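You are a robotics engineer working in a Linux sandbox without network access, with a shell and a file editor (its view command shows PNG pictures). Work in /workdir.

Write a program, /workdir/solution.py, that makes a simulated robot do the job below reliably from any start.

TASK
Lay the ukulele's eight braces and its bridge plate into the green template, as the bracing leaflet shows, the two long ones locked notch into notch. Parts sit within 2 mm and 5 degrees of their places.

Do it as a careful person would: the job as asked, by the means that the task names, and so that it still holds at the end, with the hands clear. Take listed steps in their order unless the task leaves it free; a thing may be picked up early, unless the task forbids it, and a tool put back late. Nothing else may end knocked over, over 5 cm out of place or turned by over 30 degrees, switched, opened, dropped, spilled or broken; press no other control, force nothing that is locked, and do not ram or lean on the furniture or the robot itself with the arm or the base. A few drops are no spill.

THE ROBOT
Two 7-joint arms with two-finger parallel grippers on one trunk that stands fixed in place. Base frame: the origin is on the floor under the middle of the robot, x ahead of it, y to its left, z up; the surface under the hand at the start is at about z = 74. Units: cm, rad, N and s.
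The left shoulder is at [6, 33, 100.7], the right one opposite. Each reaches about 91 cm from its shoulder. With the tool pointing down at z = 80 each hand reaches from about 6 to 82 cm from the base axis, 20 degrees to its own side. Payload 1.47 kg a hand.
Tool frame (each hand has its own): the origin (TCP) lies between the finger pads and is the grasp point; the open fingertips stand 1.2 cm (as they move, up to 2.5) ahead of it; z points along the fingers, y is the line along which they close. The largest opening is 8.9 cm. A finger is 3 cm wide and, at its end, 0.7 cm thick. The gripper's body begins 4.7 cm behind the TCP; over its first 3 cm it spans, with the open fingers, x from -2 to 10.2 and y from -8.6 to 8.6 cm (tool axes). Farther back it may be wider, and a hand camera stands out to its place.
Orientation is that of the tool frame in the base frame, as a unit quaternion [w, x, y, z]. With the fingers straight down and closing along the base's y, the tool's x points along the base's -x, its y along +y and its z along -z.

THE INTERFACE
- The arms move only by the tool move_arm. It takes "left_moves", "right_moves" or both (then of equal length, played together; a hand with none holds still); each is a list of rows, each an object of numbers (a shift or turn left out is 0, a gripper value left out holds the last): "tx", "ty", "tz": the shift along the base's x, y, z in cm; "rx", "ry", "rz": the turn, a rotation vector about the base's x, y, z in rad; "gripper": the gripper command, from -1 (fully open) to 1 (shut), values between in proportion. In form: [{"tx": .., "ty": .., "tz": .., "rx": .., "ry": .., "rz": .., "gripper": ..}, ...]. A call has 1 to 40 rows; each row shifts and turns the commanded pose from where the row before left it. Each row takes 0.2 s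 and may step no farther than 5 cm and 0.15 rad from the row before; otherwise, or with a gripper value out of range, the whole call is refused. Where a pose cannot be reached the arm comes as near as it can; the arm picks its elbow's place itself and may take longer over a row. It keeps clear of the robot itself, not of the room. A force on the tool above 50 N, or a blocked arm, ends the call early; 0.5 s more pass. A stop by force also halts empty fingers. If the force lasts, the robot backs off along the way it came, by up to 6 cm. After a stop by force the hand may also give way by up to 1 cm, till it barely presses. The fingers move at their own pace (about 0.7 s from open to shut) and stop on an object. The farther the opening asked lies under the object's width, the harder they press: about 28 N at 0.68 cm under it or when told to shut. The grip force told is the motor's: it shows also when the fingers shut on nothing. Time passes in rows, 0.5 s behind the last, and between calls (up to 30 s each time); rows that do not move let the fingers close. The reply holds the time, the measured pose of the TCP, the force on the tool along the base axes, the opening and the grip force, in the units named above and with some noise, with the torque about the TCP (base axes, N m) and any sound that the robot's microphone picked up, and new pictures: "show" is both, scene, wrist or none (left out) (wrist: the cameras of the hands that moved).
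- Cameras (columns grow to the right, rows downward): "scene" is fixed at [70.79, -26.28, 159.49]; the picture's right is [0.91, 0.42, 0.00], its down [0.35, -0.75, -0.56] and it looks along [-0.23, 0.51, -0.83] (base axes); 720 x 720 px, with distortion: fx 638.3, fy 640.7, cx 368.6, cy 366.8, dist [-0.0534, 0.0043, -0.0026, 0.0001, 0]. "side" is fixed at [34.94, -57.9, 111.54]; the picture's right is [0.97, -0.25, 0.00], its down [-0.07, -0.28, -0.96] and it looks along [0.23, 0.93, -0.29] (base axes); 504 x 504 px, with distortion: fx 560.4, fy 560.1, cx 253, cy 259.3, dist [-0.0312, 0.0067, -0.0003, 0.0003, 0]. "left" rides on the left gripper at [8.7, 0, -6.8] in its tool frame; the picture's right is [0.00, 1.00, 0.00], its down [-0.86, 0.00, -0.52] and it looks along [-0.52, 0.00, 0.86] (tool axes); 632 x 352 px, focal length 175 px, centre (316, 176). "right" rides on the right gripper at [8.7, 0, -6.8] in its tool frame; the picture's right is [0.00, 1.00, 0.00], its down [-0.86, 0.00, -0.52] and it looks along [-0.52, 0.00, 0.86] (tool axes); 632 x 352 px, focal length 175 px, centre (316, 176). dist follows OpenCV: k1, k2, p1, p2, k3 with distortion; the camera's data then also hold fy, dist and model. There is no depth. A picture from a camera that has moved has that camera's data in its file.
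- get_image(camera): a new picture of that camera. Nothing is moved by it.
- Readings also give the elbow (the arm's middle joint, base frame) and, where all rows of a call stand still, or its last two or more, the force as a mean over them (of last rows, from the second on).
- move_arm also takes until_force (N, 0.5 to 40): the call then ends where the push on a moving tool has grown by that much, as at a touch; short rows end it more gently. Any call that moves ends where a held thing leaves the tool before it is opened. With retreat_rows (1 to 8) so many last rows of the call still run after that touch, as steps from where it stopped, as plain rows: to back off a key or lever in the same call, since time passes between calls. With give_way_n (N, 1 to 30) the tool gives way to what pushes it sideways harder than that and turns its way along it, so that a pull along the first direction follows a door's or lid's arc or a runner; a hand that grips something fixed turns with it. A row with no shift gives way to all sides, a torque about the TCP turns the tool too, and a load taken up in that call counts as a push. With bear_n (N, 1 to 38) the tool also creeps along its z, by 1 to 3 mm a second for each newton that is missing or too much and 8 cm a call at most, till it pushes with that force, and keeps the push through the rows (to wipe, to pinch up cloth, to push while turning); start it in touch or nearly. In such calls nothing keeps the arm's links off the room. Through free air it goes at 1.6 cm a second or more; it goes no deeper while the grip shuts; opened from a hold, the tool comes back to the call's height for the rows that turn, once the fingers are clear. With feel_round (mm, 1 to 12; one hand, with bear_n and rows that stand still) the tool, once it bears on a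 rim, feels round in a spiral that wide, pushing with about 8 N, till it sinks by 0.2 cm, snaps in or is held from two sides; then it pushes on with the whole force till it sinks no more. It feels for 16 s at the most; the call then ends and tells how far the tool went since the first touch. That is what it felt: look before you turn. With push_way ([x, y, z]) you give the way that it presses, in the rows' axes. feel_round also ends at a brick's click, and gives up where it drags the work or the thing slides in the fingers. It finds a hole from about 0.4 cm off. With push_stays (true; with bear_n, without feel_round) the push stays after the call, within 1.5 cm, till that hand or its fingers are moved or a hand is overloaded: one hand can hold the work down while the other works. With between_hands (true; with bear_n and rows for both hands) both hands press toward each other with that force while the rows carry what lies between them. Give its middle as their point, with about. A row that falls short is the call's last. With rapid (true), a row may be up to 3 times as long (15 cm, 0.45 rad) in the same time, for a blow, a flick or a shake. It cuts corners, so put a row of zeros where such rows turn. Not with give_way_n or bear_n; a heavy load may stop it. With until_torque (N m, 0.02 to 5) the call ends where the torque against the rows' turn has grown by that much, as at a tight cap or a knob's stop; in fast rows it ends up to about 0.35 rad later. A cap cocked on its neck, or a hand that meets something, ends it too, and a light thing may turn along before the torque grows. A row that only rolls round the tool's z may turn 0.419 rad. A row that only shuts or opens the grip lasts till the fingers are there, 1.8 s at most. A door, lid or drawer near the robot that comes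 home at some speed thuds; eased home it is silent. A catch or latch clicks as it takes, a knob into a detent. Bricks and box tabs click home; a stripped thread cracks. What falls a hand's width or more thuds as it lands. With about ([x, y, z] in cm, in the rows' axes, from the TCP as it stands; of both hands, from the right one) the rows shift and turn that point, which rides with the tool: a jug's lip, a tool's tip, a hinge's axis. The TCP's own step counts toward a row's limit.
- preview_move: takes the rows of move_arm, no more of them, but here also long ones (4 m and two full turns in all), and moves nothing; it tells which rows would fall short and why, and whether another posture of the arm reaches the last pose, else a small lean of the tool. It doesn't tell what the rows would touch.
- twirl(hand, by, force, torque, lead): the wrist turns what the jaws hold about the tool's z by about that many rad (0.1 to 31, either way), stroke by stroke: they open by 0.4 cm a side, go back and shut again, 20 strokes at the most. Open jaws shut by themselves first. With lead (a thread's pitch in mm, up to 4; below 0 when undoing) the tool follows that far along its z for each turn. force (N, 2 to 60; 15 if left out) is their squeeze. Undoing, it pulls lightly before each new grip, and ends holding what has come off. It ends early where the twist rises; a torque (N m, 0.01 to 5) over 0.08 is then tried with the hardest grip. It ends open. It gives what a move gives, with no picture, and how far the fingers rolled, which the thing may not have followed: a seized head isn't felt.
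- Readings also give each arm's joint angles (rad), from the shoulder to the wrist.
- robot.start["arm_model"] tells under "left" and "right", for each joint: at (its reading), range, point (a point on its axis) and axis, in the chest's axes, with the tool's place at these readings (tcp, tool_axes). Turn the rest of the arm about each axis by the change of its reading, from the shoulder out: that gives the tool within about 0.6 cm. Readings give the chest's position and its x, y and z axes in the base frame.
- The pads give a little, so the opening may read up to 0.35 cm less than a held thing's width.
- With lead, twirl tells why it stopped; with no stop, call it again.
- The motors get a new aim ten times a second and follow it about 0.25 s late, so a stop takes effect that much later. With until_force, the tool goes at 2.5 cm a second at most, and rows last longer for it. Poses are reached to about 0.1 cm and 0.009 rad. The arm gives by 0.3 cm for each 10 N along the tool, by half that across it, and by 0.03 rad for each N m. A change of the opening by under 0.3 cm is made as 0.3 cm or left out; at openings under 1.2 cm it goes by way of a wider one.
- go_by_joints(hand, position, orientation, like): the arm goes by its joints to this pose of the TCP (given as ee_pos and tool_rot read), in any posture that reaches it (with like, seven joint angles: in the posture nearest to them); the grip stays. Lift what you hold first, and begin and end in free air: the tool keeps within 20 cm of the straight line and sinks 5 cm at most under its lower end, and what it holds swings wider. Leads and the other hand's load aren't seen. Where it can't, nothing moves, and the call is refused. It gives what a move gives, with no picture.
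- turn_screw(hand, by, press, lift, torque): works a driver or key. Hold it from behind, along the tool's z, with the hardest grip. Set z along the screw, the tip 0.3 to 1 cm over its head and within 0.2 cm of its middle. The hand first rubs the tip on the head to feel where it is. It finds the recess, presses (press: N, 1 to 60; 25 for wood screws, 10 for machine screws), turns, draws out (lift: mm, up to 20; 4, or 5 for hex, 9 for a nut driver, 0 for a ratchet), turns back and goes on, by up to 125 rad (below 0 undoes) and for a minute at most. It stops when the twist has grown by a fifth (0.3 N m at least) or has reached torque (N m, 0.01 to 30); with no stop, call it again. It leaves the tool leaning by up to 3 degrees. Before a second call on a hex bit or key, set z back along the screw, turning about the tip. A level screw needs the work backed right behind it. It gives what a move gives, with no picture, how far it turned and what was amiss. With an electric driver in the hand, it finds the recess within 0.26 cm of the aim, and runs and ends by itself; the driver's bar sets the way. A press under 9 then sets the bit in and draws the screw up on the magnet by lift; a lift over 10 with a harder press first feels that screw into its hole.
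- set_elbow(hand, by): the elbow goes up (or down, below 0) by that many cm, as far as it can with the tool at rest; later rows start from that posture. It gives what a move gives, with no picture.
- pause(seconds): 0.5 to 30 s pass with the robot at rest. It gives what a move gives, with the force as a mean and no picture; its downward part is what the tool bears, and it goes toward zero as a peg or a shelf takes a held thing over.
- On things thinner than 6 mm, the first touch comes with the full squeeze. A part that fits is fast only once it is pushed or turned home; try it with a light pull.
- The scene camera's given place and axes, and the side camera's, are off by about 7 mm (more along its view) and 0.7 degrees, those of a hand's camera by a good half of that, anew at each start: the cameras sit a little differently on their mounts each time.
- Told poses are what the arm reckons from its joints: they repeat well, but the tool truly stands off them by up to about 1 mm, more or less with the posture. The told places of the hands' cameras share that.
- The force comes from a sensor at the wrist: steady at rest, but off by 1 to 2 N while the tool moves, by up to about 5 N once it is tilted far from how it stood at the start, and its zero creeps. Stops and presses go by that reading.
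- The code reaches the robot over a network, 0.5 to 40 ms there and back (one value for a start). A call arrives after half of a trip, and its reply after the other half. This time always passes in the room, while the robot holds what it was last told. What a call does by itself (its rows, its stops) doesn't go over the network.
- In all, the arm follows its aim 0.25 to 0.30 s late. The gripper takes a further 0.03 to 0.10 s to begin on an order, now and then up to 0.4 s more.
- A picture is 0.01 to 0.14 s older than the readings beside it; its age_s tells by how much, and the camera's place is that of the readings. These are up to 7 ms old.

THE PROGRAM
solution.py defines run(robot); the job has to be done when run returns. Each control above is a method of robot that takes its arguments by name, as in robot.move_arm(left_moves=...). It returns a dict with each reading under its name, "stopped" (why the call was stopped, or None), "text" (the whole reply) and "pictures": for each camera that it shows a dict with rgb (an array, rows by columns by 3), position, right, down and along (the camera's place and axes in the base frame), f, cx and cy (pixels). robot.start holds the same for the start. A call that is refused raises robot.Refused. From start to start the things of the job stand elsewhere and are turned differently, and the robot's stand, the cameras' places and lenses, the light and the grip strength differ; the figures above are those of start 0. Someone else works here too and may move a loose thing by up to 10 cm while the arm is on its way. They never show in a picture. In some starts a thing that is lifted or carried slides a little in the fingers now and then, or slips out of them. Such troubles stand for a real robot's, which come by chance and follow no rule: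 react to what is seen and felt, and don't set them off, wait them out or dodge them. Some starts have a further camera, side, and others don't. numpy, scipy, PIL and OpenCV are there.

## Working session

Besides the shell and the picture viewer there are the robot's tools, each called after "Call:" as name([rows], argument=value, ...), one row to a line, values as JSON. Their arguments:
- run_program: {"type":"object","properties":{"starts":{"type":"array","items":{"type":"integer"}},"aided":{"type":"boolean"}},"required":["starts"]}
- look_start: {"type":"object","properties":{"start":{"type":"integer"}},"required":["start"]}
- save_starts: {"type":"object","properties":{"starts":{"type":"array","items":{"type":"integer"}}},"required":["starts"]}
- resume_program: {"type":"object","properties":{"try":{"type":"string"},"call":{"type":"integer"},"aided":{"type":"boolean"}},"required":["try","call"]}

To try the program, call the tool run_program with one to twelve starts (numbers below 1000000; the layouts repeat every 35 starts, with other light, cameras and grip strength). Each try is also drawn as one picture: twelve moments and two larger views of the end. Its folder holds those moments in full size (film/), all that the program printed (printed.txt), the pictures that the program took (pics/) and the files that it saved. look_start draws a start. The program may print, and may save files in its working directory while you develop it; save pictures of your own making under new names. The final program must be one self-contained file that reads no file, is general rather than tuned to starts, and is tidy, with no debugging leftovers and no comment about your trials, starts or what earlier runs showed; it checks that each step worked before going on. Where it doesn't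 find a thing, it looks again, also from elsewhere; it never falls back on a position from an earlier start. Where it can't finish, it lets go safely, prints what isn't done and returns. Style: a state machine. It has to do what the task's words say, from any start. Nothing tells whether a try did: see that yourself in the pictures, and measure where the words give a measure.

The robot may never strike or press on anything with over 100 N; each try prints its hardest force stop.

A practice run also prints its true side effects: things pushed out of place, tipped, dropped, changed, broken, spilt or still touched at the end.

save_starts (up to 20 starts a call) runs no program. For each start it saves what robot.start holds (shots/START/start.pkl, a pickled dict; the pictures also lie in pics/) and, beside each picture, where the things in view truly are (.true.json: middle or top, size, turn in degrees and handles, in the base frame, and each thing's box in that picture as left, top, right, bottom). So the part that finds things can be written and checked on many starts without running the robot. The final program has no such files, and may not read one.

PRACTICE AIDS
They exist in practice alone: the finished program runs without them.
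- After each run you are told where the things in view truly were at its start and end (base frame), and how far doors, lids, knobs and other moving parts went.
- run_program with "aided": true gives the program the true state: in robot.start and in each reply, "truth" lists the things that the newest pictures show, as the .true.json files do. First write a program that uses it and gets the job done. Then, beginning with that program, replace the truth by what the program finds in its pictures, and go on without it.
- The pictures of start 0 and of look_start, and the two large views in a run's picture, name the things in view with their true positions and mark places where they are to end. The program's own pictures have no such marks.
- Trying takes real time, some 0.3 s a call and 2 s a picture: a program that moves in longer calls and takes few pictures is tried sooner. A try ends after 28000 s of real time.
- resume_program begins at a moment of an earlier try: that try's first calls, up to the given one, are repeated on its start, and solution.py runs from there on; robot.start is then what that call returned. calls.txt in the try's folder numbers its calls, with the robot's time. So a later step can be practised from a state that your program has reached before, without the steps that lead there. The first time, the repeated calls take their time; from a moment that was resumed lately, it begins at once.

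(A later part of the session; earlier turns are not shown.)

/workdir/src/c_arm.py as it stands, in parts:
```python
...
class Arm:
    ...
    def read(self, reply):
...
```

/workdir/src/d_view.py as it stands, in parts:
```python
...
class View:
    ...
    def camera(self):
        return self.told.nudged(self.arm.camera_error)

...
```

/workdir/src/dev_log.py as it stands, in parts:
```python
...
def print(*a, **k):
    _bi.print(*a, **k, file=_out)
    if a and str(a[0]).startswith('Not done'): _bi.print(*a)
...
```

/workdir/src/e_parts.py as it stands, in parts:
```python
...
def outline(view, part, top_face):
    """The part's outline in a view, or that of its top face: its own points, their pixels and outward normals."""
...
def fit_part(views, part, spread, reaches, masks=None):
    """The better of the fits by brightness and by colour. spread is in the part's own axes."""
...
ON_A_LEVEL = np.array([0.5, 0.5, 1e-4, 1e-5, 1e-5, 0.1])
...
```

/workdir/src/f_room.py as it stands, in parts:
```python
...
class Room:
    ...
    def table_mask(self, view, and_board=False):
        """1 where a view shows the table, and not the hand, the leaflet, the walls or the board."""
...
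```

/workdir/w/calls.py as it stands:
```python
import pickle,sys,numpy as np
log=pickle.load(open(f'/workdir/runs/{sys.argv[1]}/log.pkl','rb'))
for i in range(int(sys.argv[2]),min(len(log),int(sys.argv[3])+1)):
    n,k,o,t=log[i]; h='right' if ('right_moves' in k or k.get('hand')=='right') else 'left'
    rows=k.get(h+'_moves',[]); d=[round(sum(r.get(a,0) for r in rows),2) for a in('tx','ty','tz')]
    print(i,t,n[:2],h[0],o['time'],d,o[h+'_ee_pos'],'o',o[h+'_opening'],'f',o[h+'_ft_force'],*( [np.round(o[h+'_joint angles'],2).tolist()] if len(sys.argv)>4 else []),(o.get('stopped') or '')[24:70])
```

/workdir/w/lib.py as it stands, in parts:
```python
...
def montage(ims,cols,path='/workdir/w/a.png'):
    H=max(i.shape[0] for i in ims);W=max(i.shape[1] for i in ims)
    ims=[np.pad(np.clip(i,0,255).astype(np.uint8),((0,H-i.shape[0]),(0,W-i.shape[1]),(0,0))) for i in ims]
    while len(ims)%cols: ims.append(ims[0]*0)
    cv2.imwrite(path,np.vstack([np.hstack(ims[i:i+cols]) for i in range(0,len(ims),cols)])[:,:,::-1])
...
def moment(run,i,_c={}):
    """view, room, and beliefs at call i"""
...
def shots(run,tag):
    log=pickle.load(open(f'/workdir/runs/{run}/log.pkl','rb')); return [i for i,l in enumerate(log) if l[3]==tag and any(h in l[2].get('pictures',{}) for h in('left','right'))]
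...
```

Call:
run_program(starts=[76,77,78,79,80,81,82,83], aided=true)

```text
start 76: the program ran to its end; ended at 1540 s after 723 calls; force stops 0; side effects: none; picture: runs/033_start76/film.png
truly, at the start (base frame, cm): lower cross brace middle [77.1, 54.0, 74.7], turned 4.0 degrees; upper cross brace middle [53.7, 53.7, 74.7], turned 0.0 degrees; transverse bar middle [60.7, 49.9, 74.8], turned 1.0 degrees; neck brace middle [56.3, 45.4, 74.4], turned -11.0 degrees; long tone bar middle [45.7, -14.5, 74.6], turned -11.0 degrees; short tone bar middle [87.7, -7.5, 74.6], turned -96.0 degrees; finger brace middle [41.7, 7.7, 74.5], turned 103.0 degrees; finger brace middle [49.3, -1.9, 74.5], turned -66.0 degrees; bridge plate middle [65.5, -8.4, 75.0], turned -26.0 degrees; white plug middle [52.0, -18.4, 74.5], turned 90.0 degrees; white plug middle [52.0, -22.6, 74.5], turned 90.0 degrees; plate rest middle [65.5, -8.4, 74.4], turned -116.0 degrees; white lead middle [62.0, -20.4, 74.2]; yellow plug middle [48.9, -31.9, 74.5], turned 0.0 degrees; yellow plug middle [53.1, -31.9, 74.5], turned 0.0 degrees; yellow lead middle [51.1, -41.0, 74.2]
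truly, at the end (base frame, cm): lower cross brace middle [63.4, 24.2, 76.6], turned -45.0 degrees; upper cross brace middle [60.6, 24.2, 76.6], turned -135.0 degrees; transverse bar middle [62.0, 36.7, 76.6], turned 0.0 degrees; neck brace middle [62.1, 39.5, 76.2], turned 0.0 degrees; long tone bar middle [61.7, 14.7, 76.5], turned 166.0 degrees; short tone bar middle [61.5, 11.3, 76.4], turned -14.0 degrees; finger brace middle [54.6, 21.9, 76.4], turned -45.0 degrees; finger brace middle [69.4, 21.9, 76.4], turned 45.0 degrees; bridge plate middle [62.0, 19.9, 76.1], turned -90.0 degrees; yellow lead middle [51.1, -41.0, 74.2]; yellow plug middle [48.9, -31.9, 74.5], turned 0.0 degrees; yellow plug middle [53.1, -31.9, 74.5], turned 0.0 degrees; white plug middle [52.0, -22.6, 74.5], turned 90.0 degrees; white plug middle [52.0, -18.4, 74.5], turned 90.0 degrees; bracing leaflet middle [87.0, 22.2, 87.3], turned -86.0 degrees; white lead middle [62.0, -20.4, 74.2]

start 77: the program ran to its end; ended at 402 s after 176 calls; force stops 0; side effects: none; picture: runs/033_start77/film.png
truly, at the start (base frame, cm): lower cross brace middle [65.0, 62.6, 74.7], turned 179.0 degrees; upper cross brace middle [52.0, 59.6, 74.7], turned 180.0 degrees; transverse bar middle [40.5, 43.8, 74.8], turned 37.0 degrees; neck brace middle [58.7, 52.6, 74.4], turned -27.0 degrees; long tone bar middle [38.8, 8.6, 74.6], turned -27.0 degrees; short tone bar middle [74.0, -0.3, 74.6], turned 140.0 degrees; finger brace middle [49.4, 7.8, 74.5], turned 108.0 degrees; finger brace middle [51.3, 2.9, 74.5], turned 158.0 degrees; bridge plate middle [64.9, 3.9, 75.0], turned -3.0 degrees; plate rest middle [64.9, 3.9, 74.4], turned -93.0 degrees; white plug middle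 [52.0, -13.4, 74.5], turned 90.0 degrees; white plug middle [52.0, -17.6, 74.5], turned 90.0 degrees; white lead middle [62.0, -15.5, 74.2]; yellow plug middle [48.9, -27.0, 74.5], turned 0.0 degrees; yellow plug middle [53.1, -27.0, 74.5], turned 0.0 degrees
truly, at the end (base frame, cm): lower cross brace middle [63.5, 29.3, 76.6], turned -45.0 degrees; upper cross brace middle [52.0, 59.6, 74.7], turned 180.0 degrees; transverse bar middle [40.5, 43.8, 74.8], turned 37.0 degrees; neck brace middle [53.2, 52.9, 74.4], turned -26.0 degrees; long tone bar middle [38.8, 8.6, 74.6], turned -27.0 degrees; short tone bar middle [74.0, -0.3, 74.6], turned 140.0 degrees; finger brace middle [49.4, 7.8, 74.5], turned 108.0 degrees; finger brace middle [51.3, 2.9, 74.5], turned 158.0 degrees; bridge plate middle [64.9, 3.9, 75.0], turned -3.0 degrees; yellow lead middle [51.0, -36.0, 74.2]; yellow plug middle [48.9, -27.0, 74.5], turned 0.0 degrees; yellow plug middle [53.1, -27.0, 74.5], turned 0.0 degrees; white plug middle [52.0, -17.6, 74.5], turned 90.0 degrees; bracing leaflet middle [86.1, 27.5, 87.3], turned -91.0 degrees; white plug middle [52.0, -13.4, 74.5], turned 90.0 degrees; white lead middle [62.0, -15.5, 74.2]
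Not done: could not make out the notch. Not laid: upper cross brace, neck brace, transverse bar, bridge plate, long tone bar, short tone bar, finger brace, finger brace

start 78: the program ran to its end; ended at 1379 s after 708 calls; force stops 0; side effects: none; picture: runs/033_start78/film.png
truly, at the start (base frame, cm): lower cross brace middle [49.8, 57.5, 74.7], turned -2.0 degrees; upper cross brace middle [63.7, 53.9, 74.7], turned -2.0 degrees; transverse bar middle [60.9, 50.5, 74.8], turned -1.0 degrees; neck brace middle [67.0, 45.4, 74.4], turned -1.0 degrees; long tone bar middle [70.0, -2.3, 74.6], turned -89.0 degrees; short tone bar middle [53.5, -2.8, 74.6], turned -166.0 degrees; finger brace middle [63.1, 0.0, 74.5], turned -34.0 degrees; finger brace middle [57.4, 4.5, 74.5], turned -11.0 degrees; bridge plate middle [64.4, -9.4, 75.0], turned -22.0 degrees; white plug middle [52.0, -18.4, 74.5], turned 90.0 degrees; plate rest middle [64.4, -9.4, 74.4], turned -112.0 degrees; white plug middle [52.0, -22.6, 74.5], turned 90.0 degrees; white lead middle [62.0, -20.5, 74.2]
truly, at the end (base frame, cm): lower cross brace middle [63.5, 24.3, 76.6], turned -45.0 degrees; upper cross brace middle [60.6, 24.3, 76.6], turned -135.0 degrees; transverse bar middle [62.1, 36.7, 76.6], turned 0.0 degrees; neck brace middle [62.1, 39.4, 76.2], turned 0.0 degrees; long tone bar middle [61.7, 14.7, 76.5], turned -14.0 degrees; short tone bar middle [61.5, 11.3, 76.4], turned -14.0 degrees; finger brace middle [54.6, 21.9, 76.4], turned 135.0 degrees; finger brace middle [69.5, 21.8, 76.4], turned 45.0 degrees; bridge plate middle [62.0, 19.9, 76.1], turned -90.0 degrees; yellow lead middle [51.0, -41.0, 74.2]; yellow plug middle [48.9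, -32.0, 74.5], turned 0.0 degrees; yellow plug middle [53.1, -32.0, 74.5], turned 0.0 degrees; white plug middle [52.0, -22.6, 74.5], turned 90.0 degrees; white plug middle [52.0, -18.4, 74.5], turned 90.0 degrees; bracing leaflet middle [87.6, 29.8, 87.3], turned -90.0 degrees; white lead middle [62.0, -20.5, 74.2]

start 79: the program ran to its end; ended at 1203 s after 626 calls; force stops 0; side effects: none; picture: runs/033_start79/film.png
truly, at the start (base frame, cm): lower cross brace middle [70.9, 61.2, 74.7], turned -176.0 degrees; upper cross brace middle [60.6, 54.1, 74.7], turned -4.0 degrees; transverse bar middle [58.1, 50.5, 74.8], turned -4.0 degrees; neck brace middle [59.9, 46.2, 74.4], turned -10.0 degrees; long tone bar middle [40.2, 0.3, 74.6], turned 94.0 degrees; short tone bar middle [64.6, -4.5, 74.6], turned -87.0 degrees; finger brace middle [55.5, -9.8, 74.5], turned 42.0 degrees; finger brace middle [74.9, -2.1, 74.5], turned 169.0 degrees; bridge plate middle [80.9, -2.8, 75.0], turned -13.0 degrees; yellow lead middle [51.0, -41.0, 74.2]; yellow plug middle [48.9, -32.0, 74.5], turned 0.0 degrees; yellow plug middle [53.1, -32.0, 74.5], turned 0.0 degrees; white plug middle [52.0, -22.6, 74.5], turned 90.0 degrees; bracing leaflet middle [86.0, 25.9, 87.3], turned -89.0 degrees; white plug middle [52.0, -18.4, 74.5], turned 90.0 degrees
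truly, at the end (base frame, cm): lower cross brace middle [63.4, 24.2, 76.6], turned -45.0 degrees; upper cross brace middle [60.6, 24.2, 76.6], turned -135.0 degrees; transverse bar middle [62.1, 36.7, 76.6], turned 0.0 degrees; neck brace middle [62.1, 39.4, 76.2], turned 0.0 degrees; long tone bar middle [61.7, 14.7, 76.5], turned 166.0 degrees; short tone bar middle [61.4, 11.3, 76.4], turned -14.0 degrees; finger brace middle [69.4, 21.9, 76.4], turned 45.0 degrees; finger brace middle [54.6, 21.9, 76.4], turned 134.0 degrees; bridge plate middle [61.9, 19.9, 76.1], turned -89.0 degrees; yellow lead middle [51.0, -41.0, 74.2]; yellow plug middle [48.9, -32.0, 74.5], turned 0.0 degrees; yellow plug middle [53.1, -32.0, 74.5], turned 0.0 degrees; white plug middle [52.0, -22.6, 74.5], turned 90.0 degrees; bracing leaflet middle [86.0, 25.9, 87.3], turned -89.0 degrees; white plug middle [52.0, -18.4, 74.5], turned 90.0 degrees; white lead middle [62.0, -20.5, 74.2]

start 80: the program ran to its end; ended at 987 s after 504 calls; force stops 0; side effects: none; picture: runs/033_start80/film.png
truly, at the start (base frame, cm): lower cross brace middle [59.9, 59.1, 74.7], turned -6.0 degrees; upper cross brace middle [63.2, 54.8, 74.7], turned 5.0 degrees; transverse bar middle [59.5, 50.7, 74.8], turned -1.0 degrees; neck brace middle [56.6, 46.5, 74.4], turned -5.0 degrees; long tone bar middle [45.8, 2.5, 74.6], turned 14.0 degrees; short tone bar middle [46.0, 23.4, 74.6], turned -84.0 degrees; finger brace middle [65.7, 2.5, 74.5], turned 29.0 degrees; finger brace middle [74.9, 4.1, 74.5], turned -173.0 degrees; bridge plate middle [68.5, -7.8, 75.0], turned 2.0 degrees; white plug middle [52.0, -18.4, 74.5], turned 90.0 degrees; white plug middle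 [52.0, -22.6, 74.5], turned 90.0 degrees; plate rest middle [68.5, -7.8, 74.4], turned -88.0 degrees; white lead middle [62.0, -20.5, 74.2]; yellow plug middle [48.9, -32.0, 74.5], turned 0.0 degrees; yellow plug middle [53.1, -32.0, 74.5], turned 0.0 degrees
truly, at the end (base frame, cm): lower cross brace middle [63.4, 24.2, 76.6], turned -45.0 degrees; upper cross brace middle [60.6, 24.2, 76.6], turned -135.0 degrees; transverse bar middle [62.1, 36.7, 76.6], turned 0.0 degrees; neck brace middle [62.1, 39.4, 76.2], turned -180.0 degrees; long tone bar middle [61.7, 14.7, 76.5], turned 166.0 degrees; short tone bar middle [61.5, 11.3, 76.4], turned -14.0 degrees; finger brace middle [69.4, 21.9, 76.4], turned -134.0 degrees; finger brace middle [54.6, 21.9, 76.4], turned -45.0 degrees; bridge plate middle [62.1, 19.9, 76.1], turned -90.0 degrees; yellow lead middle [51.0, -41.0, 74.2]; yellow plug middle [48.9, -32.0, 74.5], turned 0.0 degrees; yellow plug middle [53.1, -32.0, 74.5], turned 0.0 degrees; white plug middle [52.0, -22.6, 74.5], turned 90.0 degrees; white plug middle [52.0, -18.4, 74.5], turned 90.0 degrees; bracing leaflet middle [88.3, 27.7, 87.3], turned -90.0 degrees; white lead middle [62.0, -20.5, 74.2]

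start 81: the program ran to its end; ended at 1146 s after 574 calls; force stops 0; side effects: none; picture: runs/033_start81/film.png
truly, at the start (base frame, cm): lower cross brace middle [67.1, 62.8, 74.7], turned 0.0 degrees; upper cross brace middle [62.3, 59.2, 74.7], turned -4.0 degrees; transverse bar middle [53.8, 55.1, 74.8], turned 3.0 degrees; neck brace middle [60.6, 65.9, 74.4], turned -174.0 degrees; long tone bar middle [55.4, 7.7, 74.6], turned 16.0 degrees; short tone bar middle [41.9, 3.3, 74.6], turned -131.0 degrees; finger brace middle [56.3, -6.9, 74.5], turned 134.0 degrees; finger brace middle [44.8, 28.8, 74.5], turned 161.0 degrees; bridge plate middle [69.0, 2.7, 75.0], turned 28.0 degrees; white plug middle [52.0, -13.4, 74.5], turned 90.0 degrees; white plug middle [52.0, -17.6, 74.5], turned 90.0 degrees; white lead middle [62.0, -15.4, 74.2]; plate rest middle [69.0, 2.7, 74.4], turned -62.0 degrees; yellow plug middle [48.9, -26.9, 74.5], turned 0.0 degrees; yellow plug middle [53.1, -26.9, 74.5], turned 0.0 degrees
truly, at the end (base frame, cm): lower cross brace middle [63.4, 29.2, 76.6], turned -45.0 degrees; upper cross brace middle [60.6, 29.2, 76.6], turned -135.0 degrees; transverse bar middle [62.0, 41.8, 76.6], turned 0.0 degrees; neck brace middle [62.1, 44.4, 76.2], turned -180.0 degrees; long tone bar middle [61.7, 19.7, 76.5], turned 166.0 degrees; short tone bar middle [61.4, 16.3, 76.4], turned -14.0 degrees; finger brace middle [54.6, 26.8, 76.4], turned 135.0 degrees; finger brace middle [69.4, 26.9, 76.4], turned 45.0 degrees; bridge plate middle [62.0, 25.0, 76.1], turned -90.0 degrees; yellow lead middle [51.1, -36.0, 74.2]; yellow plug middle [48.9, -26.9, 74.5], turned 0.0 degrees; yellow plug middle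 [53.1, -26.9, 74.5], turned 0.0 degrees; white plug middle [52.0, -17.6, 74.5], turned 90.0 degrees; bracing leaflet middle [85.6, 21.5, 87.3], turned -90.0 degrees; white plug middle [52.0, -13.4, 74.5], turned 90.0 degrees; white lead middle [62.0, -15.4, 74.2]

start 82: the program ran to its end; ended at 1273 s after 646 calls; force stops 0; side effects: none; picture: runs/033_start82/film.png
truly, at the start (base frame, cm): lower cross brace middle [64.2, 59.5, 74.7], turned 3.0 degrees; upper cross brace middle [64.5, 54.9, 74.7], turned -7.0 degrees; transverse bar middle [60.5, 50.4, 74.8], turned -2.0 degrees; neck brace middle [56.4, 46.4, 74.4], turned 8.0 degrees; long tone bar middle [49.7, -10.5, 74.6], turned -175.0 degrees; short tone bar middle [43.1, 7.4, 74.6], turned 130.0 degrees; finger brace middle [75.3, -7.1, 74.5], turned 25.0 degrees; finger brace middle [65.9, -9.4, 74.5], turned -13.0 degrees; bridge plate middle [57.6, -1.3, 75.0], turned -29.0 degrees; white plug middle [52.0, -18.4, 74.5], turned 90.0 degrees; plate rest middle [57.6, -1.3, 74.4], turned -119.0 degrees; white plug middle [52.0, -22.6, 74.5], turned 90.0 degrees; yellow plug middle [48.9, -32.0, 74.5], turned 0.0 degrees; white lead middle [62.0, -20.5, 74.2]; yellow plug middle [53.1, -32.0, 74.5], turned 0.0 degrees
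truly, at the end (base frame, cm): lower cross brace middle [63.4, 24.2, 76.6], turned -45.0 degrees; upper cross brace middle [60.6, 24.2, 76.6], turned -135.0 degrees; transverse bar middle [62.0, 36.7, 76.6], turned 0.0 degrees; neck brace middle [62.1, 39.4, 76.2], turned 0.0 degrees; long tone bar middle [61.7, 14.7, 76.5], turned -14.0 degrees; short tone bar middle [61.5, 11.3, 76.4], turned 166.0 degrees; finger brace middle [54.5, 21.9, 76.4], turned 136.0 degrees; finger brace middle [69.4, 21.8, 76.4], turned -135.0 degrees; bridge plate middle [62.0, 19.9, 76.1], turned -90.0 degrees; yellow lead middle [51.0, -41.0, 74.2]; yellow plug middle [48.9, -32.0, 74.5], turned 0.0 degrees; yellow plug middle [53.1, -32.0, 74.5], turned 0.0 degrees; white plug middle [52.0, -22.6, 74.5], turned 90.0 degrees; white plug middle [52.0, -18.4, 74.5], turned 90.0 degrees; bracing leaflet middle [87.2, 27.1, 87.3], turned -89.0 degrees; white lead middle [62.0, -20.5, 74.2]

start 83: the program ran to its end; ended at 1050 s after 515 calls; force stops 0; side effects: none; picture: runs/033_start83/film.png
truly, at the start (base frame, cm): lower cross brace middle [59.5, 66.3, 74.7], turned 179.0 degrees; upper cross brace middle [67.0, 60.2, 74.7], turned 11.0 degrees; transverse bar middle [61.2, 55.1, 74.8], turned 2.0 degrees; neck brace middle [63.3, 50.1, 74.4], turned -2.0 degrees; long tone bar middle [58.3, 5.6, 74.6], turned 23.0 degrees; short tone bar middle [48.1, -2.9, 74.6], turned -172.0 degrees; finger brace middle [64.3, -2.9, 74.5], turned 126.0 degrees; finger brace middle [37.5, 25.3, 74.5], turned -44.0 degrees; bridge plate middle [69.7, -2.0, 75.0], turned 10.0 degrees; white plug middle [52.0, -13.4, 74.5], turned 90.0 degrees; white plug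 middle [52.0, -17.6, 74.5], turned 90.0 degrees; white lead middle [62.0, -15.4, 74.2]; yellow plug middle [48.9, -26.9, 74.5], turned 0.0 degrees; yellow plug middle [53.1, -26.9, 74.5], turned 0.0 degrees; plate rest middle [69.7, -2.0, 74.4], turned -80.0 degrees; yellow lead middle [51.1, -36.0, 74.2]
truly, at the end (base frame, cm): lower cross brace middle [63.4, 29.3, 76.6], turned -45.0 degrees; upper cross brace middle [60.5, 29.3, 76.6], turned -135.0 degrees; transverse bar middle [62.1, 41.8, 76.6], turned -180.0 degrees; neck brace middle [62.1, 44.4, 76.2], turned 0.0 degrees; long tone bar middle [61.7, 19.8, 76.5], turned 166.0 degrees; short tone bar middle [61.5, 16.4, 76.4], turned -14.0 degrees; finger brace middle [54.6, 26.8, 76.4], turned 135.0 degrees; finger brace middle [69.4, 26.9, 76.4], turned 46.0 degrees; bridge plate middle [62.0, 24.9, 76.1], turned -90.0 degrees; yellow lead middle [51.1, -36.0, 74.2]; yellow plug middle [48.9, -26.9, 74.5], turned 0.0 degrees; yellow plug middle [53.1, -26.9, 74.5], turned 0.0 degrees; bracing leaflet middle [85.6, 29.2, 87.3], turned -90.0 degrees; white plug middle [52.0, -17.6, 74.5], turned 90.0 degrees; white plug middle [52.0, -13.4, 74.5], turned 90.0 degrees; white lead middle [62.0, -15.4, 74.2]
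```

```bash
cd /workdir; python3 w/sum.py 033 1 | grep == | cut -c1-100; cut -c1-250 runs/033_start77/dev.txt | tail -50; python3 - <<'E'
exec(open('/workdir/w/lib.py').read())
print(shots('033_start77','find_notch'))
E
```

```text
== 033_start76 ALL SEATED
== 033_start77 BAD [('upper cross brace', ([52.0, 59.6, 74.7], 180.0, 0)), ('transverse bar', ([40.5
== 033_start78 ALL SEATED
== 033_start79 ALL SEATED
== 033_start80 ALL SEATED
== 033_start81 ALL SEATED
== 033_start82 ALL SEATED
== 033_start83 ALL SEATED
notch 0.0 0.71 0.88
notch 0.76 -0.04 0.74
off [-0.   0.1] 0.98 SEEN lower cr -0.0 0.2 -0.0 yaw-0 tilt 0; down [0.04 0.03 0.  ] A -0.56 0.17 0.65 F-1,-0,1 | B -0.60 -0.10 0.45 F0,2,1 | R -0.51 -0.03 0.19 F-1,2,3 | D 0.10 -0.02 0.13 F0,2,-0 | R 0.13 -0.00 -0.05 F-2,-1,7 | PRESS 0.01
off [0.2 0. ] 0.48 
> 62 examine upper cros POSTURES 0.95 0.55 0.39 0.39 PROP 0.12 0.99 TRUE [52.0, 59.6, 74.7] 180.0 0 FOUND   [51.9 59.7 74.7] 0 0 1.0 
notch 0.0 -0.76 0.9
off [0.3 0. ] 0.48 
> 70 examine upper cros POSTURES 0.95 0.56 0.38 0.38 PROP 0.09 0.99 TRUE [52.0, 59.6, 74.7] 180.0 0 FOUND   [51.9 59.7 74.7] 0 0 1.0 
notch 0.0 -0.82 0.9
off [0.2 0. ] 0.48 
> 80 examine upper cros POSTURES 0.95 0.41 0.56 0.39 PROP 0.06 0.98 TRUE [52.0, 59.6, 74.7] 180.0 0 FOUND   [51.9 59.7 74.7] -180 0 1.0 
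notch 0.01 0.76 0.8
off [ 0.2 -0.1] 0.48 
> 88 examine upper cros POSTURES 0.94 0.39 0.58 0.38 PROP 0.05 0.99 TRUE [52.0, 59.6, 74.7] 180.0 0 FOUND   [51.8 59.7 74.7] -180 0 1.0 
notch 0.0 0.67 0.89
off [0.2 0. ] 0.48 
> 98 examine upper cros POSTURES 0.82 0.58 0.38 0.39 PROP 0.19 0.98 TRUE [52.0, 59.6, 74.7] 180.0 0 FOUND   [51.9 59.7 74.7] 0 0 1.0 
notch 0.0 -0.74 0.89
off [0.3 0. ] 0.48 
> 108 examine upper cros POSTURES 0.94 0.52 0.40 0.39 PROP 0.05 0.98 TRUE [52.0, 59.6, 74.7] 180.0 0 FOUND   [51.9 59.7 74.7] 0 0 1.0 
notch -0.0 -0.76 0.81
off [ 0.1 -0.1] 0.48 
> 116 examine upper cros POSTURES 0.79 0.55 0.37 0.39 PROP 0.13 0.99 TRUE [52.0, 59.6, 74.7] 180.0 0 FOUND   [51.9 59.7 74.7] 0 0 1.0 
notch 0.0 -0.72 0.89
off [0.3 0.1] 0.48 
> 126 examine upper cros POSTURES 0.79 0.38 0.59 0.39 PROP 0.14 0.99 TRUE [52.0, 59.6, 74.7] 180.0 0 FOUND   [51.9 59.7 74.7] -180 0 1.0 
notch 0.0 0.71 0.9
off [0.2 0. ] 0.48 
> 136 examine upper cros POSTURES 0.80 0.38 0.53 0.39 PROP 0.13 0.98 TRUE [52.0, 59.6, 74.7] 180.0 0 FOUND   [51.9 59.7 74.7] -180 0 1.0 
notch -0.0 0.75 0.79
off [ 0.2 -0. ] 0.48 
> 144 examine upper cros POSTURES 0.95 0.57 0.38 0.39 PROP 0.12 0.99 TRUE [52.0, 59.6, 74.7] 180.0 0 FOUND   [51.9 59.7 74.7] 0 0 1.0 
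notch 0.0 -0.81 0.9
off [0.2 0. ] 0.48 
> 152 examine upper cros POSTURES 0.95 0.39 0.55 0.39 PROP 0.10 0.98 TRUE [52.0, 59.6, 74.7] 180.0 0 FOUND   [51.9 59.7 74.7] -180 0 1.0 
notch 0.0 0.81 0.91
off [0.2 0. ] 0.48 
> 162 examine upper cros POSTURES 0.95 0.57 0.39 0.39 PROP 0.09 0.99 TRUE [52.0, 59.6, 74.7] 180.0 0 FOUND   [51.9 59.7 74.7] 0 0 1.0 
notch 0.0 -0.71 0.79
off [ 0.2 -0. ] 0.48 
> 170 examine upper cros POSTURES 0.94 0.39 0.56 0.39 PROP 0.15 0.99 TRUE [52.0, 59.6, 74.7] 180.0 0 FOUND   [51.9 59.7 74.7] -180 0 1.0 
Not done: could not make out the notch. Not laid: upper cross brace, neck brace, transverse bar, bridge plate, long tone bar, short tone bar, finger brace, finger brace
[35, 36, 69, 79, 86, 97, 107, 114, 125, 135, 142, 151, 161, 168]
```

```bash
cd /workdir; python3 - <<'E'
exec(open('/workdir/w/lib.py').read())
run='033_start77'; I=shots(run,'approach'); print(I); ims=[]
for i in I[1:3]:
    m=moment(run,i); v=m.view; mask=m.room.table_mask(v); f=fit_part([v],m.part,ON_A_LEVEL,(8,5,3,2),[mask]); print(f.score,f.ends,v.camera.origin,v.tool.origin)
    im=cv2.resize(np.clip(v.rgb*1.2*(.6+.4*mask[...,None]),0,255).astype(np.uint8),None,fx=2,fy=2)
    for a in outline(v,f,True)[1]: cv2.circle(im,tuple(((a+.5)*2).astype(int)),0,(255,0,0),-1)
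    ims.append(im)
montage(ims[:1],1)
E
```

```text
[40, 62, 70, 80, 88, 98, 108, 116, 126, 136, 144, 152, 162, 170]
0.9666666666666667 (1.0, 0.0) [59.153 60.082 87.356] [51.26 59.82 81.45]
0.9666666666666667 (1.0, 0.0) [59.266 60.004 87.415] [51.39 59.77 81.52]
```

View /workdir/w/a.png

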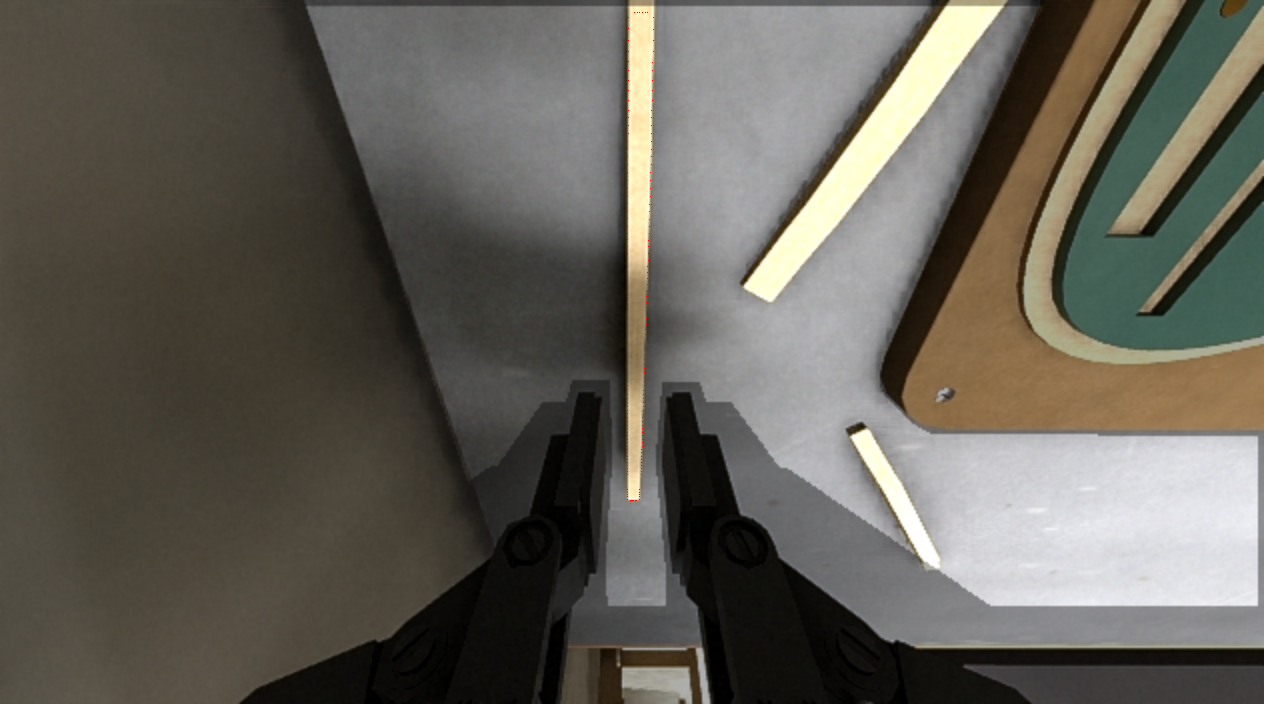

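```bash
cd /workdir; grep -oE 'off \[[^]]*\] 0\.[0-4][0-9]* ' runs/02[5-9]*/dev.txt runs/03*/dev.txt | grep -v 033_start77 | sed 's/runs.//; s/.dev.txt:/ /' | awk '{printf "%s; ", $0}'; echo; grep -oE 'off \[[^]]*\] 0\.5[0-9]* ' runs/02[5-9]*/dev.txt runs/03*/dev.txt | wc -l;  grep -oE 'off \[[^]]*\] [01]\.[0-9]* ' runs/02[5-9]*/dev.txt runs/03*/dev.txt | wc -l; python3 w/sum.py 033 60 | grep -vE '^INJECT|^PRESS|^SEEN|^ok|hand_over' | grep -vE 'examine.*(FOUND|F $)' | grep -v 'off .* 0.48' | cut -c1-200
```

```text
025_start26 off [ 1.1 -0. ] 0.21 ; 026_start0 off [0. 0.] 0.0 ; 026_start19 off [ 0.  -0.3] 0.08 ; 026_start21 off [0. 0.] 0.0 ; 027_start45 off [-0.7 -0.7] 0.33 ; 027_start46 off [ 0.3 -0.2] 0.47 ; 027_start46 off [0.1 0.2] 0.48 ; 027_start46 off [-0.4 -0.3] 0.26 ; 027_start46 off [0.1 0.6] 0.39 ; 027_start46 off [0.1 0.1] 0.48 ; 028_start48 off [0. 0.] 0.0 ; 028_start52 off [0.2 0.4] 0.46 ; 028_start52 off [-0.   0.3] 0.03 ; 029_start58 off [0. 0.] 0.0 ; 030_start62 off [ 0.3 -0.3] 0.2 ; 032_start67 off [0.  0.2] 0.01 ; 033_start76 off [ 0.7 -0.1] 0.42 ; 033_start76 off [-0.1  0.4] 0.39 ; 033_start76 off [0. 0.] 0.0 ; 033_start76 off [ 1.2 -0.2] 0.41 ; 033_start80 off [-0.   1.1] 0.13 ; 
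8
1053
== 033_start76 ALL SEATED
 <drop> 
down [-0.06  0.06 -0.24]  <set_> 
 <drop> 
STOP 125 press row 2 (left hand): the arm was blocked (arm near the other arm); the commanded pose is now the meas
NOT ARRIVED [28.47 23.57 83.37] (array([ 42., -42.,  95.]), np.float64(-1.5707963267948966), (0.0, 0.0)) REFUSED press go_by_joints it found no way there; nothing moved
 <miss> 
off [-0.2 -0.3] 0.55 SEEN lower cr -13.0 21.5 2.2 yaw-10 tilt 0;  <set_> off [ 0.7 -0.1] 0.42 
off [ 0.5 -0.1] 0.85 SEEN lower cr -2.8 21.5 2.2 yaw-40 tilt 0; 
> 242 drag neck brace N9.6 n7.3 n7.8 n6.0 DRAG [-5.1  3.1  0. ] [-4.8  3.1 -0.2] [ 2.11 -0.9   6.02]
off [-0.1  0.4] 0.39 
 <drop> 
 <set_> 
 <drop> 
> 446 drag short tone N8.4 n0.4 DRAG [ -5.3 -10.8   0. ] [-0.9 -1.8 -0.9] [-0.81  0.22  0.4 ]
off [0. 0.] 0.0 
> 461 drag short tone N9.4 n7.3 n6.9 DRAG [-9.9  1.5  0. ] [-3.8  0.3 -0.1] [ 1.8  -0.37  6.89]
off [-0.5  0.1] 0.9 SEEN short to 0.4 -0.2 -0.1 yaw0 tilt 90; 
> 473 drag short tone down [-0.04 -0.14 -0.2 ] N9.2 n7.6 n7.4 DRAG [-12.   -0.4   0. ] [-3.7 -0.  -0.1] [ 2.2  -0.04  7.42]
off [-0.6  0.1] 0.91 SEEN short to 0.9 -0.3 -0.1 yaw1 tilt 90;  <set_> off [ 1.2 -0.2] 0.41 
 <drop> 
...13 more
== 033_start77 BAD [('upper cross brace', ([52.0, 59.6, 74.7], 180.0, 0)), ('transverse bar', ([40.5, 43.8, 74.8], 37.0, 0)), ('neck brace', ([53.2, 52.9, 74.4], -26.0, 0)), ('bridge plate', ([64.9, 3
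Not done: could not make out the notch. Not laid: upper cross brace, neck brace, transverse bar, bridge plate, long tone bar, short tone bar, finger brace, finger brace
== 033_start78 ALL SEATED
 <drop> 
down [ 0.09  0.01 -0.22]  <set_> 
 <drop> 
down [ 0.06 -0.21 -0.2 ] ok 
> 180 drag neck brace N9.0 n8.8 DRAG [1.3 1.5 0. ] [ 1.5  1.3 -0. ] [-2.85 -2.22  8.8 ]
 <drop> 
 <drop> 
down [ 0.01 -0.02  0.22] STOP 343 release row 3 (left hand): the held thing left the tool
 <drop> 
 <miss> 
 <drop> 
...9 more
== 033_start79 ALL SEATED
<set_> 
 <drop> 
 <drop> 
down [ 0.03 -0.03 -0.62]  <set_> 
 <drop> 
 <set_> 
 <drop> 
 <drop> 
== 033_start80 ALL SEATED
 <drop> 
down [-0.02  0.08 -0.27]  <set_> 
 <drop> 
> 141 drag neck brace N9.8 n7.8 n2.3 DRAG [ 2.2 -2.1  0. ] [ 1.9 -1.9 -0.4] [-1.1 -0.5  2.3]
off [-0.   1.1] 0.13 
 <drop> 
 <drop> 
 <set_> 
== 033_start81 ALL SEATED
 <drop> 
> 126 search None 
> 172 drag neck brace N9.5 n7.0 n7.9 DRAG [-2.2 -3.3  0. ] [-2.  -3.2 -0.1] [1.34 2.9  7.91]
 <drop> 
 <drop> 
 <drop> 
down [ 0.09 -0.07 -0.34]  <set_> 
 <drop> 
 <set_> 
 <drop> 
down [0.   0.05 0.2 ]  <set_> 
== 033_start82 ALL SEATED
<set_> aside [ 0.03 -0.1   0.23] 
 <drop> 
down [ 0.07 -0.05 -0.24]  <set_> 
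 <drop> 
 <drop> 
 <drop> 
 <drop> 
 <set_> 
 <drop> 
down [0.02 0.03 0.22]  <set_> 
STOP 501 align row 11 (left hand): the held thing left the tool
 <drop> 
 <set_> 
== 033_start83 ALL SEATED
<set_> ok A..R 0.06 0.14 0.52 F-2,-3,3 | W-0.18 ok 
> 94 drag neck brace down [-0.04  0.01 -0.67]  <miss> 
 <drop> 
> 147 drag transverse N9.8 n9.4 DRAG [1.1 1.7 0. ] [ 1.2  1.4 -0. ] [-1.99 -3.51  9.42]
 <drop> 
 <drop> 
> 420 drag finger bra N10.2 n5.7 n-0.2 DRAG [-9.   4.4  0. ] [-3.6  1.8 -0.6] [ 0.04  0.57 -0.24]
 <set_> 
```

```bash
cd /workdir; cut -c1-220 runs/033_start76/dev.txt | head -32; python3 w/calls.py 033_start76 104 140 j | cut -c1-200
```

```text
notch 0.0 -0.82 0.43
notch 0.77 -0.03 0.89
off [-0.3  0. ] 0.98 SEEN lower cr 0.1 -0.1 -0.1 yaw0 tilt 0; down [-0.02  0.02  0.12] 
INJECT high [0. 0. 0.] [([63.4, 24.3, 76.6], -45.0, 0)]

> 42 dropped lower cros 
> 44 examine lower cros TRUE [63.4, 24.3, 76.6] -45.0 0 FOUND   [53.9 53.8 74.8] 0 0 0.87 FOUND stray  [63.5 24.3 76.8] 135 9 0.76 
SEEN lower cr 0.1 0.1 -0.2 yaw0 tilt 0; down [-0.06  0.06 -0.24] 
> 56 set_aside lower cros aside [0.02 0.02 0.13] 
> 61 examine lower cros POSTURES 0.96 0.50 0.40 0.50 PROP 0.02 0.87 TRUE [42.0, 24.0, 74.7] -75.0 0 FOUND   [53.9 53.8 74.8] 0 0 0.87 FOUND   [42.1 24.  74.8] 104 0 1.0 
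notch -0.6 0.1 0.87
off [ 0.1 -0.1] 0.99 SEEN lower cr -0.0 -0.1 -0.1 yaw1 tilt 0; down [0.01 0.02 0.02] A -0.57 0.24 0.66 F0,0,1 | B -0.63 -0.08 0.33 F1,2,0 | R -0.54 -0.06 0.17 F-1,0,4 | D 0.04 -0.04 0.16 F-0,2,0 | R 0.05 -0.01 -0.01 F-1,
off [-0.2 -0.1] 1.0 SEEN upper cr -0.0 -0.0 -0.1 yaw1 tilt 0; down [-0.08 -0.02 -0.05] 
INJECT off [-3.2 -4.9  0. ] [([58.6, 18.7, 77.3], -120.0, 89)]

> 99 dropped upper cros 
> 101 examine upper cros TRUE [58.6, 18.7, 77.3] -120.0 89 FOUND stray lying [58.6 18.7 77.2] -120 4 0.89 
SEEN lower cr -7.1 1.4 -1.1 yaw-15 tilt 0; down [ 0.06 -0.12 -0.21] 
> 113 set_aside lower cros aside [ 0.07 -0.09 -0.01] 
> 118 examine lower cros POSTURES 0.45 0.90 0.34 0.38 PROP 0.13 0.89 TRUE [39.0, 17.9, 74.3] -120.0 90 FOUND  lying [39.1 17.7 74.4] -121 0 0.87 
STOP 125 press stopped in row 2 (left hand): the arm was blocked (arm near the other arm); the commanded pose is now the meas
NOT ARRIVED [28.47 23.57 83.37] (array([ 42., -42.,  95.]), np.float64(-1.5707963267948966), (0.0, 0.0)) time: 283.6
left_ee_pos: [56.1, 35.76, 91.94]
left_tool_rot: [0.001, 0.707, 0.708, 0.0]
left_ft_force: [0.6, -0.3, 0.4]
left_ft_torque: [0.03, 0.09, 0.01]
left_opening: 0.0
left_grasp_force: 23.3
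left
REFUSED press go_by_joints it found no way there; nothing moved
PRESS -0.04
off [-0.2 -0.1] 0.9 SEEN lower cr -18.0 17.7 2.2 yaw-14 tilt 0; down [ 0.03 -0.   -0.02] WRONG WIDTH 0.0
104 examine go l 225.6 [0, 0, 0] [57.18, 19.2, 91.29] o 0.0 f [0.0, -0.2, 0.0] [0.23, 0.25, 0.03, 1.89, 0.0, 1.0, -1.83] 
105 examine mo l 229.1 [-7.33, 4.73, 0.0] [49.89, 23.85, 91.26] o 0.0 f [0.4, -0.1, 0.1] [0.27, -0.0, -0.07, 2.21, 0.0, 0.93, -0.32] 
106 examine mo l 231.8 [6.97, -11.03, -6.0] [56.89, 12.77, 85.23] o 0.0 f [0.2, -0.1, 0.2] [0.42, 0.39, -0.05, 1.88, 0.02, 0.88, 0.62] 
107 examine mo l 235.4 [-9.33, 14.69, -3.44] [47.47, 27.45, 81.8] o 0.0 f [0.5, -0.2, 0.4] [-0.05, 0.03, 0.07, 2.56, 1.06, 0.51, -1.97] 
108 approach mo l 244.7 [11.15, -8.88, 2.02] [58.72, 18.57, 83.86] o 2.88 f [0.5, -0.2, 0.2] [0.39, 0.41, -0.14, 1.9, 0.07, 0.84, 1.26] 
109 take mo l 245.7 [0.0, 0.0, -2.1] [58.7, 18.6, 81.79] o 2.88 f [0.4, -0.1, 0.2] [0.39, 0.44, -0.13, 1.91, 0.08, 0.8, 1.26] 
110 take mo l 246.9 [0.0, 0.0, -1.4] [58.71, 18.64, 80.36] o 2.88 f [0.4, -0.2, 0.3] [0.42, 0.47, -0.17, 1.92, 0.11, 0.76, 1.24] 
111 take mo l 249.6 [0.0, 0.0, -1.2] [58.7, 18.57, 79.14] o 2.88 f [0.4, -0.2, 0.3] [0.42, 0.49, -0.16, 1.92, 0.12, 0.74, 1.23] 
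112 take mo l 250.8 [0, 0, 0] [58.69, 18.58, 79.12] o 1.51 f [0.3, -0.1, 0.2] [0.42, 0.49, -0.16, 1.92, 0.12, 0.74, 1.23] 
113 take mo l 251.8 [0.0, 0.0, 2.0] [58.69, 18.62, 81.11] o 1.51 f [0.4, 0.0, 0.0] [0.42, 0.46, -0.17, 1.91, 0.1, 0.78, 1.24] 
114 set_aside mo l 253.9 [-19.59, -0.69, -2.48] [39.12, 17.94, 78.64] o 1.47 f [0.7, -0.2, 0.0] [0.52, 0.02, -0.11, 2.62, 0.14, 0.51, 1.34] 
115 set_aside mo l 255.0 [0.0, 0.0, -1.1] [39.08, 17.91, 77.58] o 1.47 f [0.4, -0.1, 0.0] [0.52, 0.06, -0.11, 2.63, 0.15, 0.47, 1.32] 
116 set_aside mo l 257.5 [0.0, 0.0, -1.8] [39.11, 17.91, 76.66] o 1.47 f [0.5, -0.1, 0.4] [0.52, 0.09, -0.1, 2.63, 0.17, 0.44, 1.31] hand): the force on the tool changed by as muc
117 set_aside mo l 258.7 [0, 0, 0] [39.11, 17.91, 76.65] o 2.69 f [0.7, -0.2, 0.1] [0.52, 0.09, -0.1, 2.63, 0.17, 0.44, 1.31] 
118 set_aside mo l 259.6 [0.14, 0.25, 4.49] [39.3, 18.15, 81.21] o 2.69 f [0.4, -0.1, 0.2] [0.51, -0.05, -0.11, 2.61, 0.1, 0.59, 1.36] 
119 examine mo l 260.8 [0, 0, 0] [39.24, 18.17, 81.16] o 0.0 f [0.5, -0.2, 0.2] [0.51, -0.05, -0.11, 2.62, 0.1, 0.59, 1.36] 
120 examine mo l 264.0 [4.17, -7.85, 7.46] [43.36, 10.36, 88.6] o 0.0 f [0.6, 0.1, 0.2] [0.47, -0.0, 0.08, 2.29, 0.0, 0.85, 2.64] 
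121 examine mo l 268.6 [-4.97, 0.77, -6.0] [38.46, 11.12, 82.51] o 0.0 f [0.7, -0.1, 0.3] [0.49, -0.01, 0.11, 2.51, -0.0, 0.64, 0.86] 
122 examine mo l 272.2 [17.67, 24.6, 9.39] [56.1, 35.78, 91.93] o 0.0 f [0.3, -0.1, 0.2] [0.12, 0.16, -0.18, 2.0, 0.04, 0.99, 1.49] 
123 examine mo r 280.8 [-14.36, 66.51, -15.83] [28.28, 23.56, 82.96] o 0.0 f [-0.1, -0.1, 0.1] [1.38, 0.74, -0.02, 1.41, -0.52, 1.22, 2.13] 
124 examine mo r 281.6 [0, 0, 0] [28.29, 23.55, 82.94] o 0.0 f [0.1, 0.0, 0.1] [1.38, 0.74, -0.02, 1.41, -0.52, 1.22, 2.13] 
125 press mo r 283.6 [15.15, -58.31, 12.04] [28.47, 23.57, 83.37] o 0.0 f [0.3, -0.2, 0.6] [0.93, 0.86, 0.67, 1.37, -0.98, 1.44, 2.33] and): the arm was blocked (arm near the other 
126 press mo r 284.4 [-0.87, 0.49, 1.73] [28.17, 23.62, 83.35] o 0.0 f [-0.3, 0.4, 0.0] [0.93, 0.86, 0.67, 1.36, -0.97, 1.45, 2.33] 
127 press mo r 285.1 [0.0, 0.0, 5.97] [28.16, 23.6, 83.3] o 0.0 f [-0.2, 0.2, 0.0] [0.93, 0.86, 0.67, 1.36, -0.97, 1.45, 2.33] 
128 press mo r 287.9 [21.7, -25.75, 6.02] [49.92, -2.19, 89.36] o 0.0 f [0.2, -0.2, -0.1] [-0.21, 0.45, 0.93, 1.87, -0.42, 1.02, 1.42] 
129 press go r 289.6 [0, 0, 0] [49.9, -2.13, 89.28] o 0.0 f [-0.3, -0.1, 0.0] [0.61, 0.29, 0.0, 1.89, 0.0, 0.96, 1.13] 
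130 press mo r 294.4 [-7.86, -39.85, 5.68] [41.9, -41.91, 94.99] o 0.0 f [0.1, 0.3, 0.3] [0.31, -0.37, -0.51, 2.41, -0.2, 1.06, -1.64] 
131 press mo l 297.2 [8.46, -12.49, -9.93] [64.62, 23.3, 81.98] o 0.0 f [0.5, 0.2, 0.0] [0.33, 0.59, -0.19, 1.68, 0.13, 0.89, 2.43] 
132 press mo l 298.4 [0.0, 0.0, -1.5] [64.58, 23.33, 80.47] o 0.0 f [0.4, 0.1, 0.0] [0.32, 0.61, -0.19, 1.69, 0.14, 0.86, 2.43] 
133 press mo l 300.4 [0.0, 0.0, -1.3] [64.63, 23.32, 79.83] o 0.0 f [0.2, 0.0, 0.8] [0.32, 0.62, -0.19, 1.69, 0.14, 0.84, 2.42] and): the force on the tool changed by as much
134 press mo l 301.3 [0.0, 0.0, 4.5] [64.57, 23.39, 84.28] o 0.0 f [0.5, -0.1, -0.4] [0.34, 0.55, -0.2, 1.67, 0.13, 0.94, 2.43] 
135 approach mo l 304.9 [-26.37, -7.21, -3.17] [38.21, 16.04, 81.15] o 2.69 f [0.1, -0.1, 0.1] [0.46, -0.06, 0.02, 2.62, 0.0, 0.58, 1.52] 
136 take mo l 305.9 [-0.03, 0.21, -2.1] [38.14, 16.28, 79.13] o 2.69 f [0.5, 0.2, 0.3] [0.46, 0.0, 0.02, 2.64, 0.0, 0.5, 1.51] 
137 take mo l 307.4 [0.0, 0.0, -2.4] [38.15, 16.27, 76.64] o 2.69 f [0.5, -0.1, 0.2] [0.45, 0.08, 0.02, 2.64, -0.0, 0.42, 1.51] 
138 take mo l 308.6 [0, 0, 0] [38.15, 16.27, 76.64] o 0.0 f [0.3, -0.2, 0.2] [0.45, 0.08, 0.02, 2.64, -0.0, 0.42, 1.51] 
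139 take mo l 310.0 [0, 0, 0] [38.13, 16.28, 76.66] o 2.69 f [0.7, 0.0, 0.1] [0.45, 0.08, 0.02, 2.64, -0.0, 0.42, 1.51] 
140 missed mo l 310.9 [0.0, 0.0, 4.5] [38.03, 16.29, 81.18] o 2.69 f [0.4, 0.0, 0.3] [0.45, -0.07, 0.03, 2.63, 0.0, 0.58, 1.51] 
```

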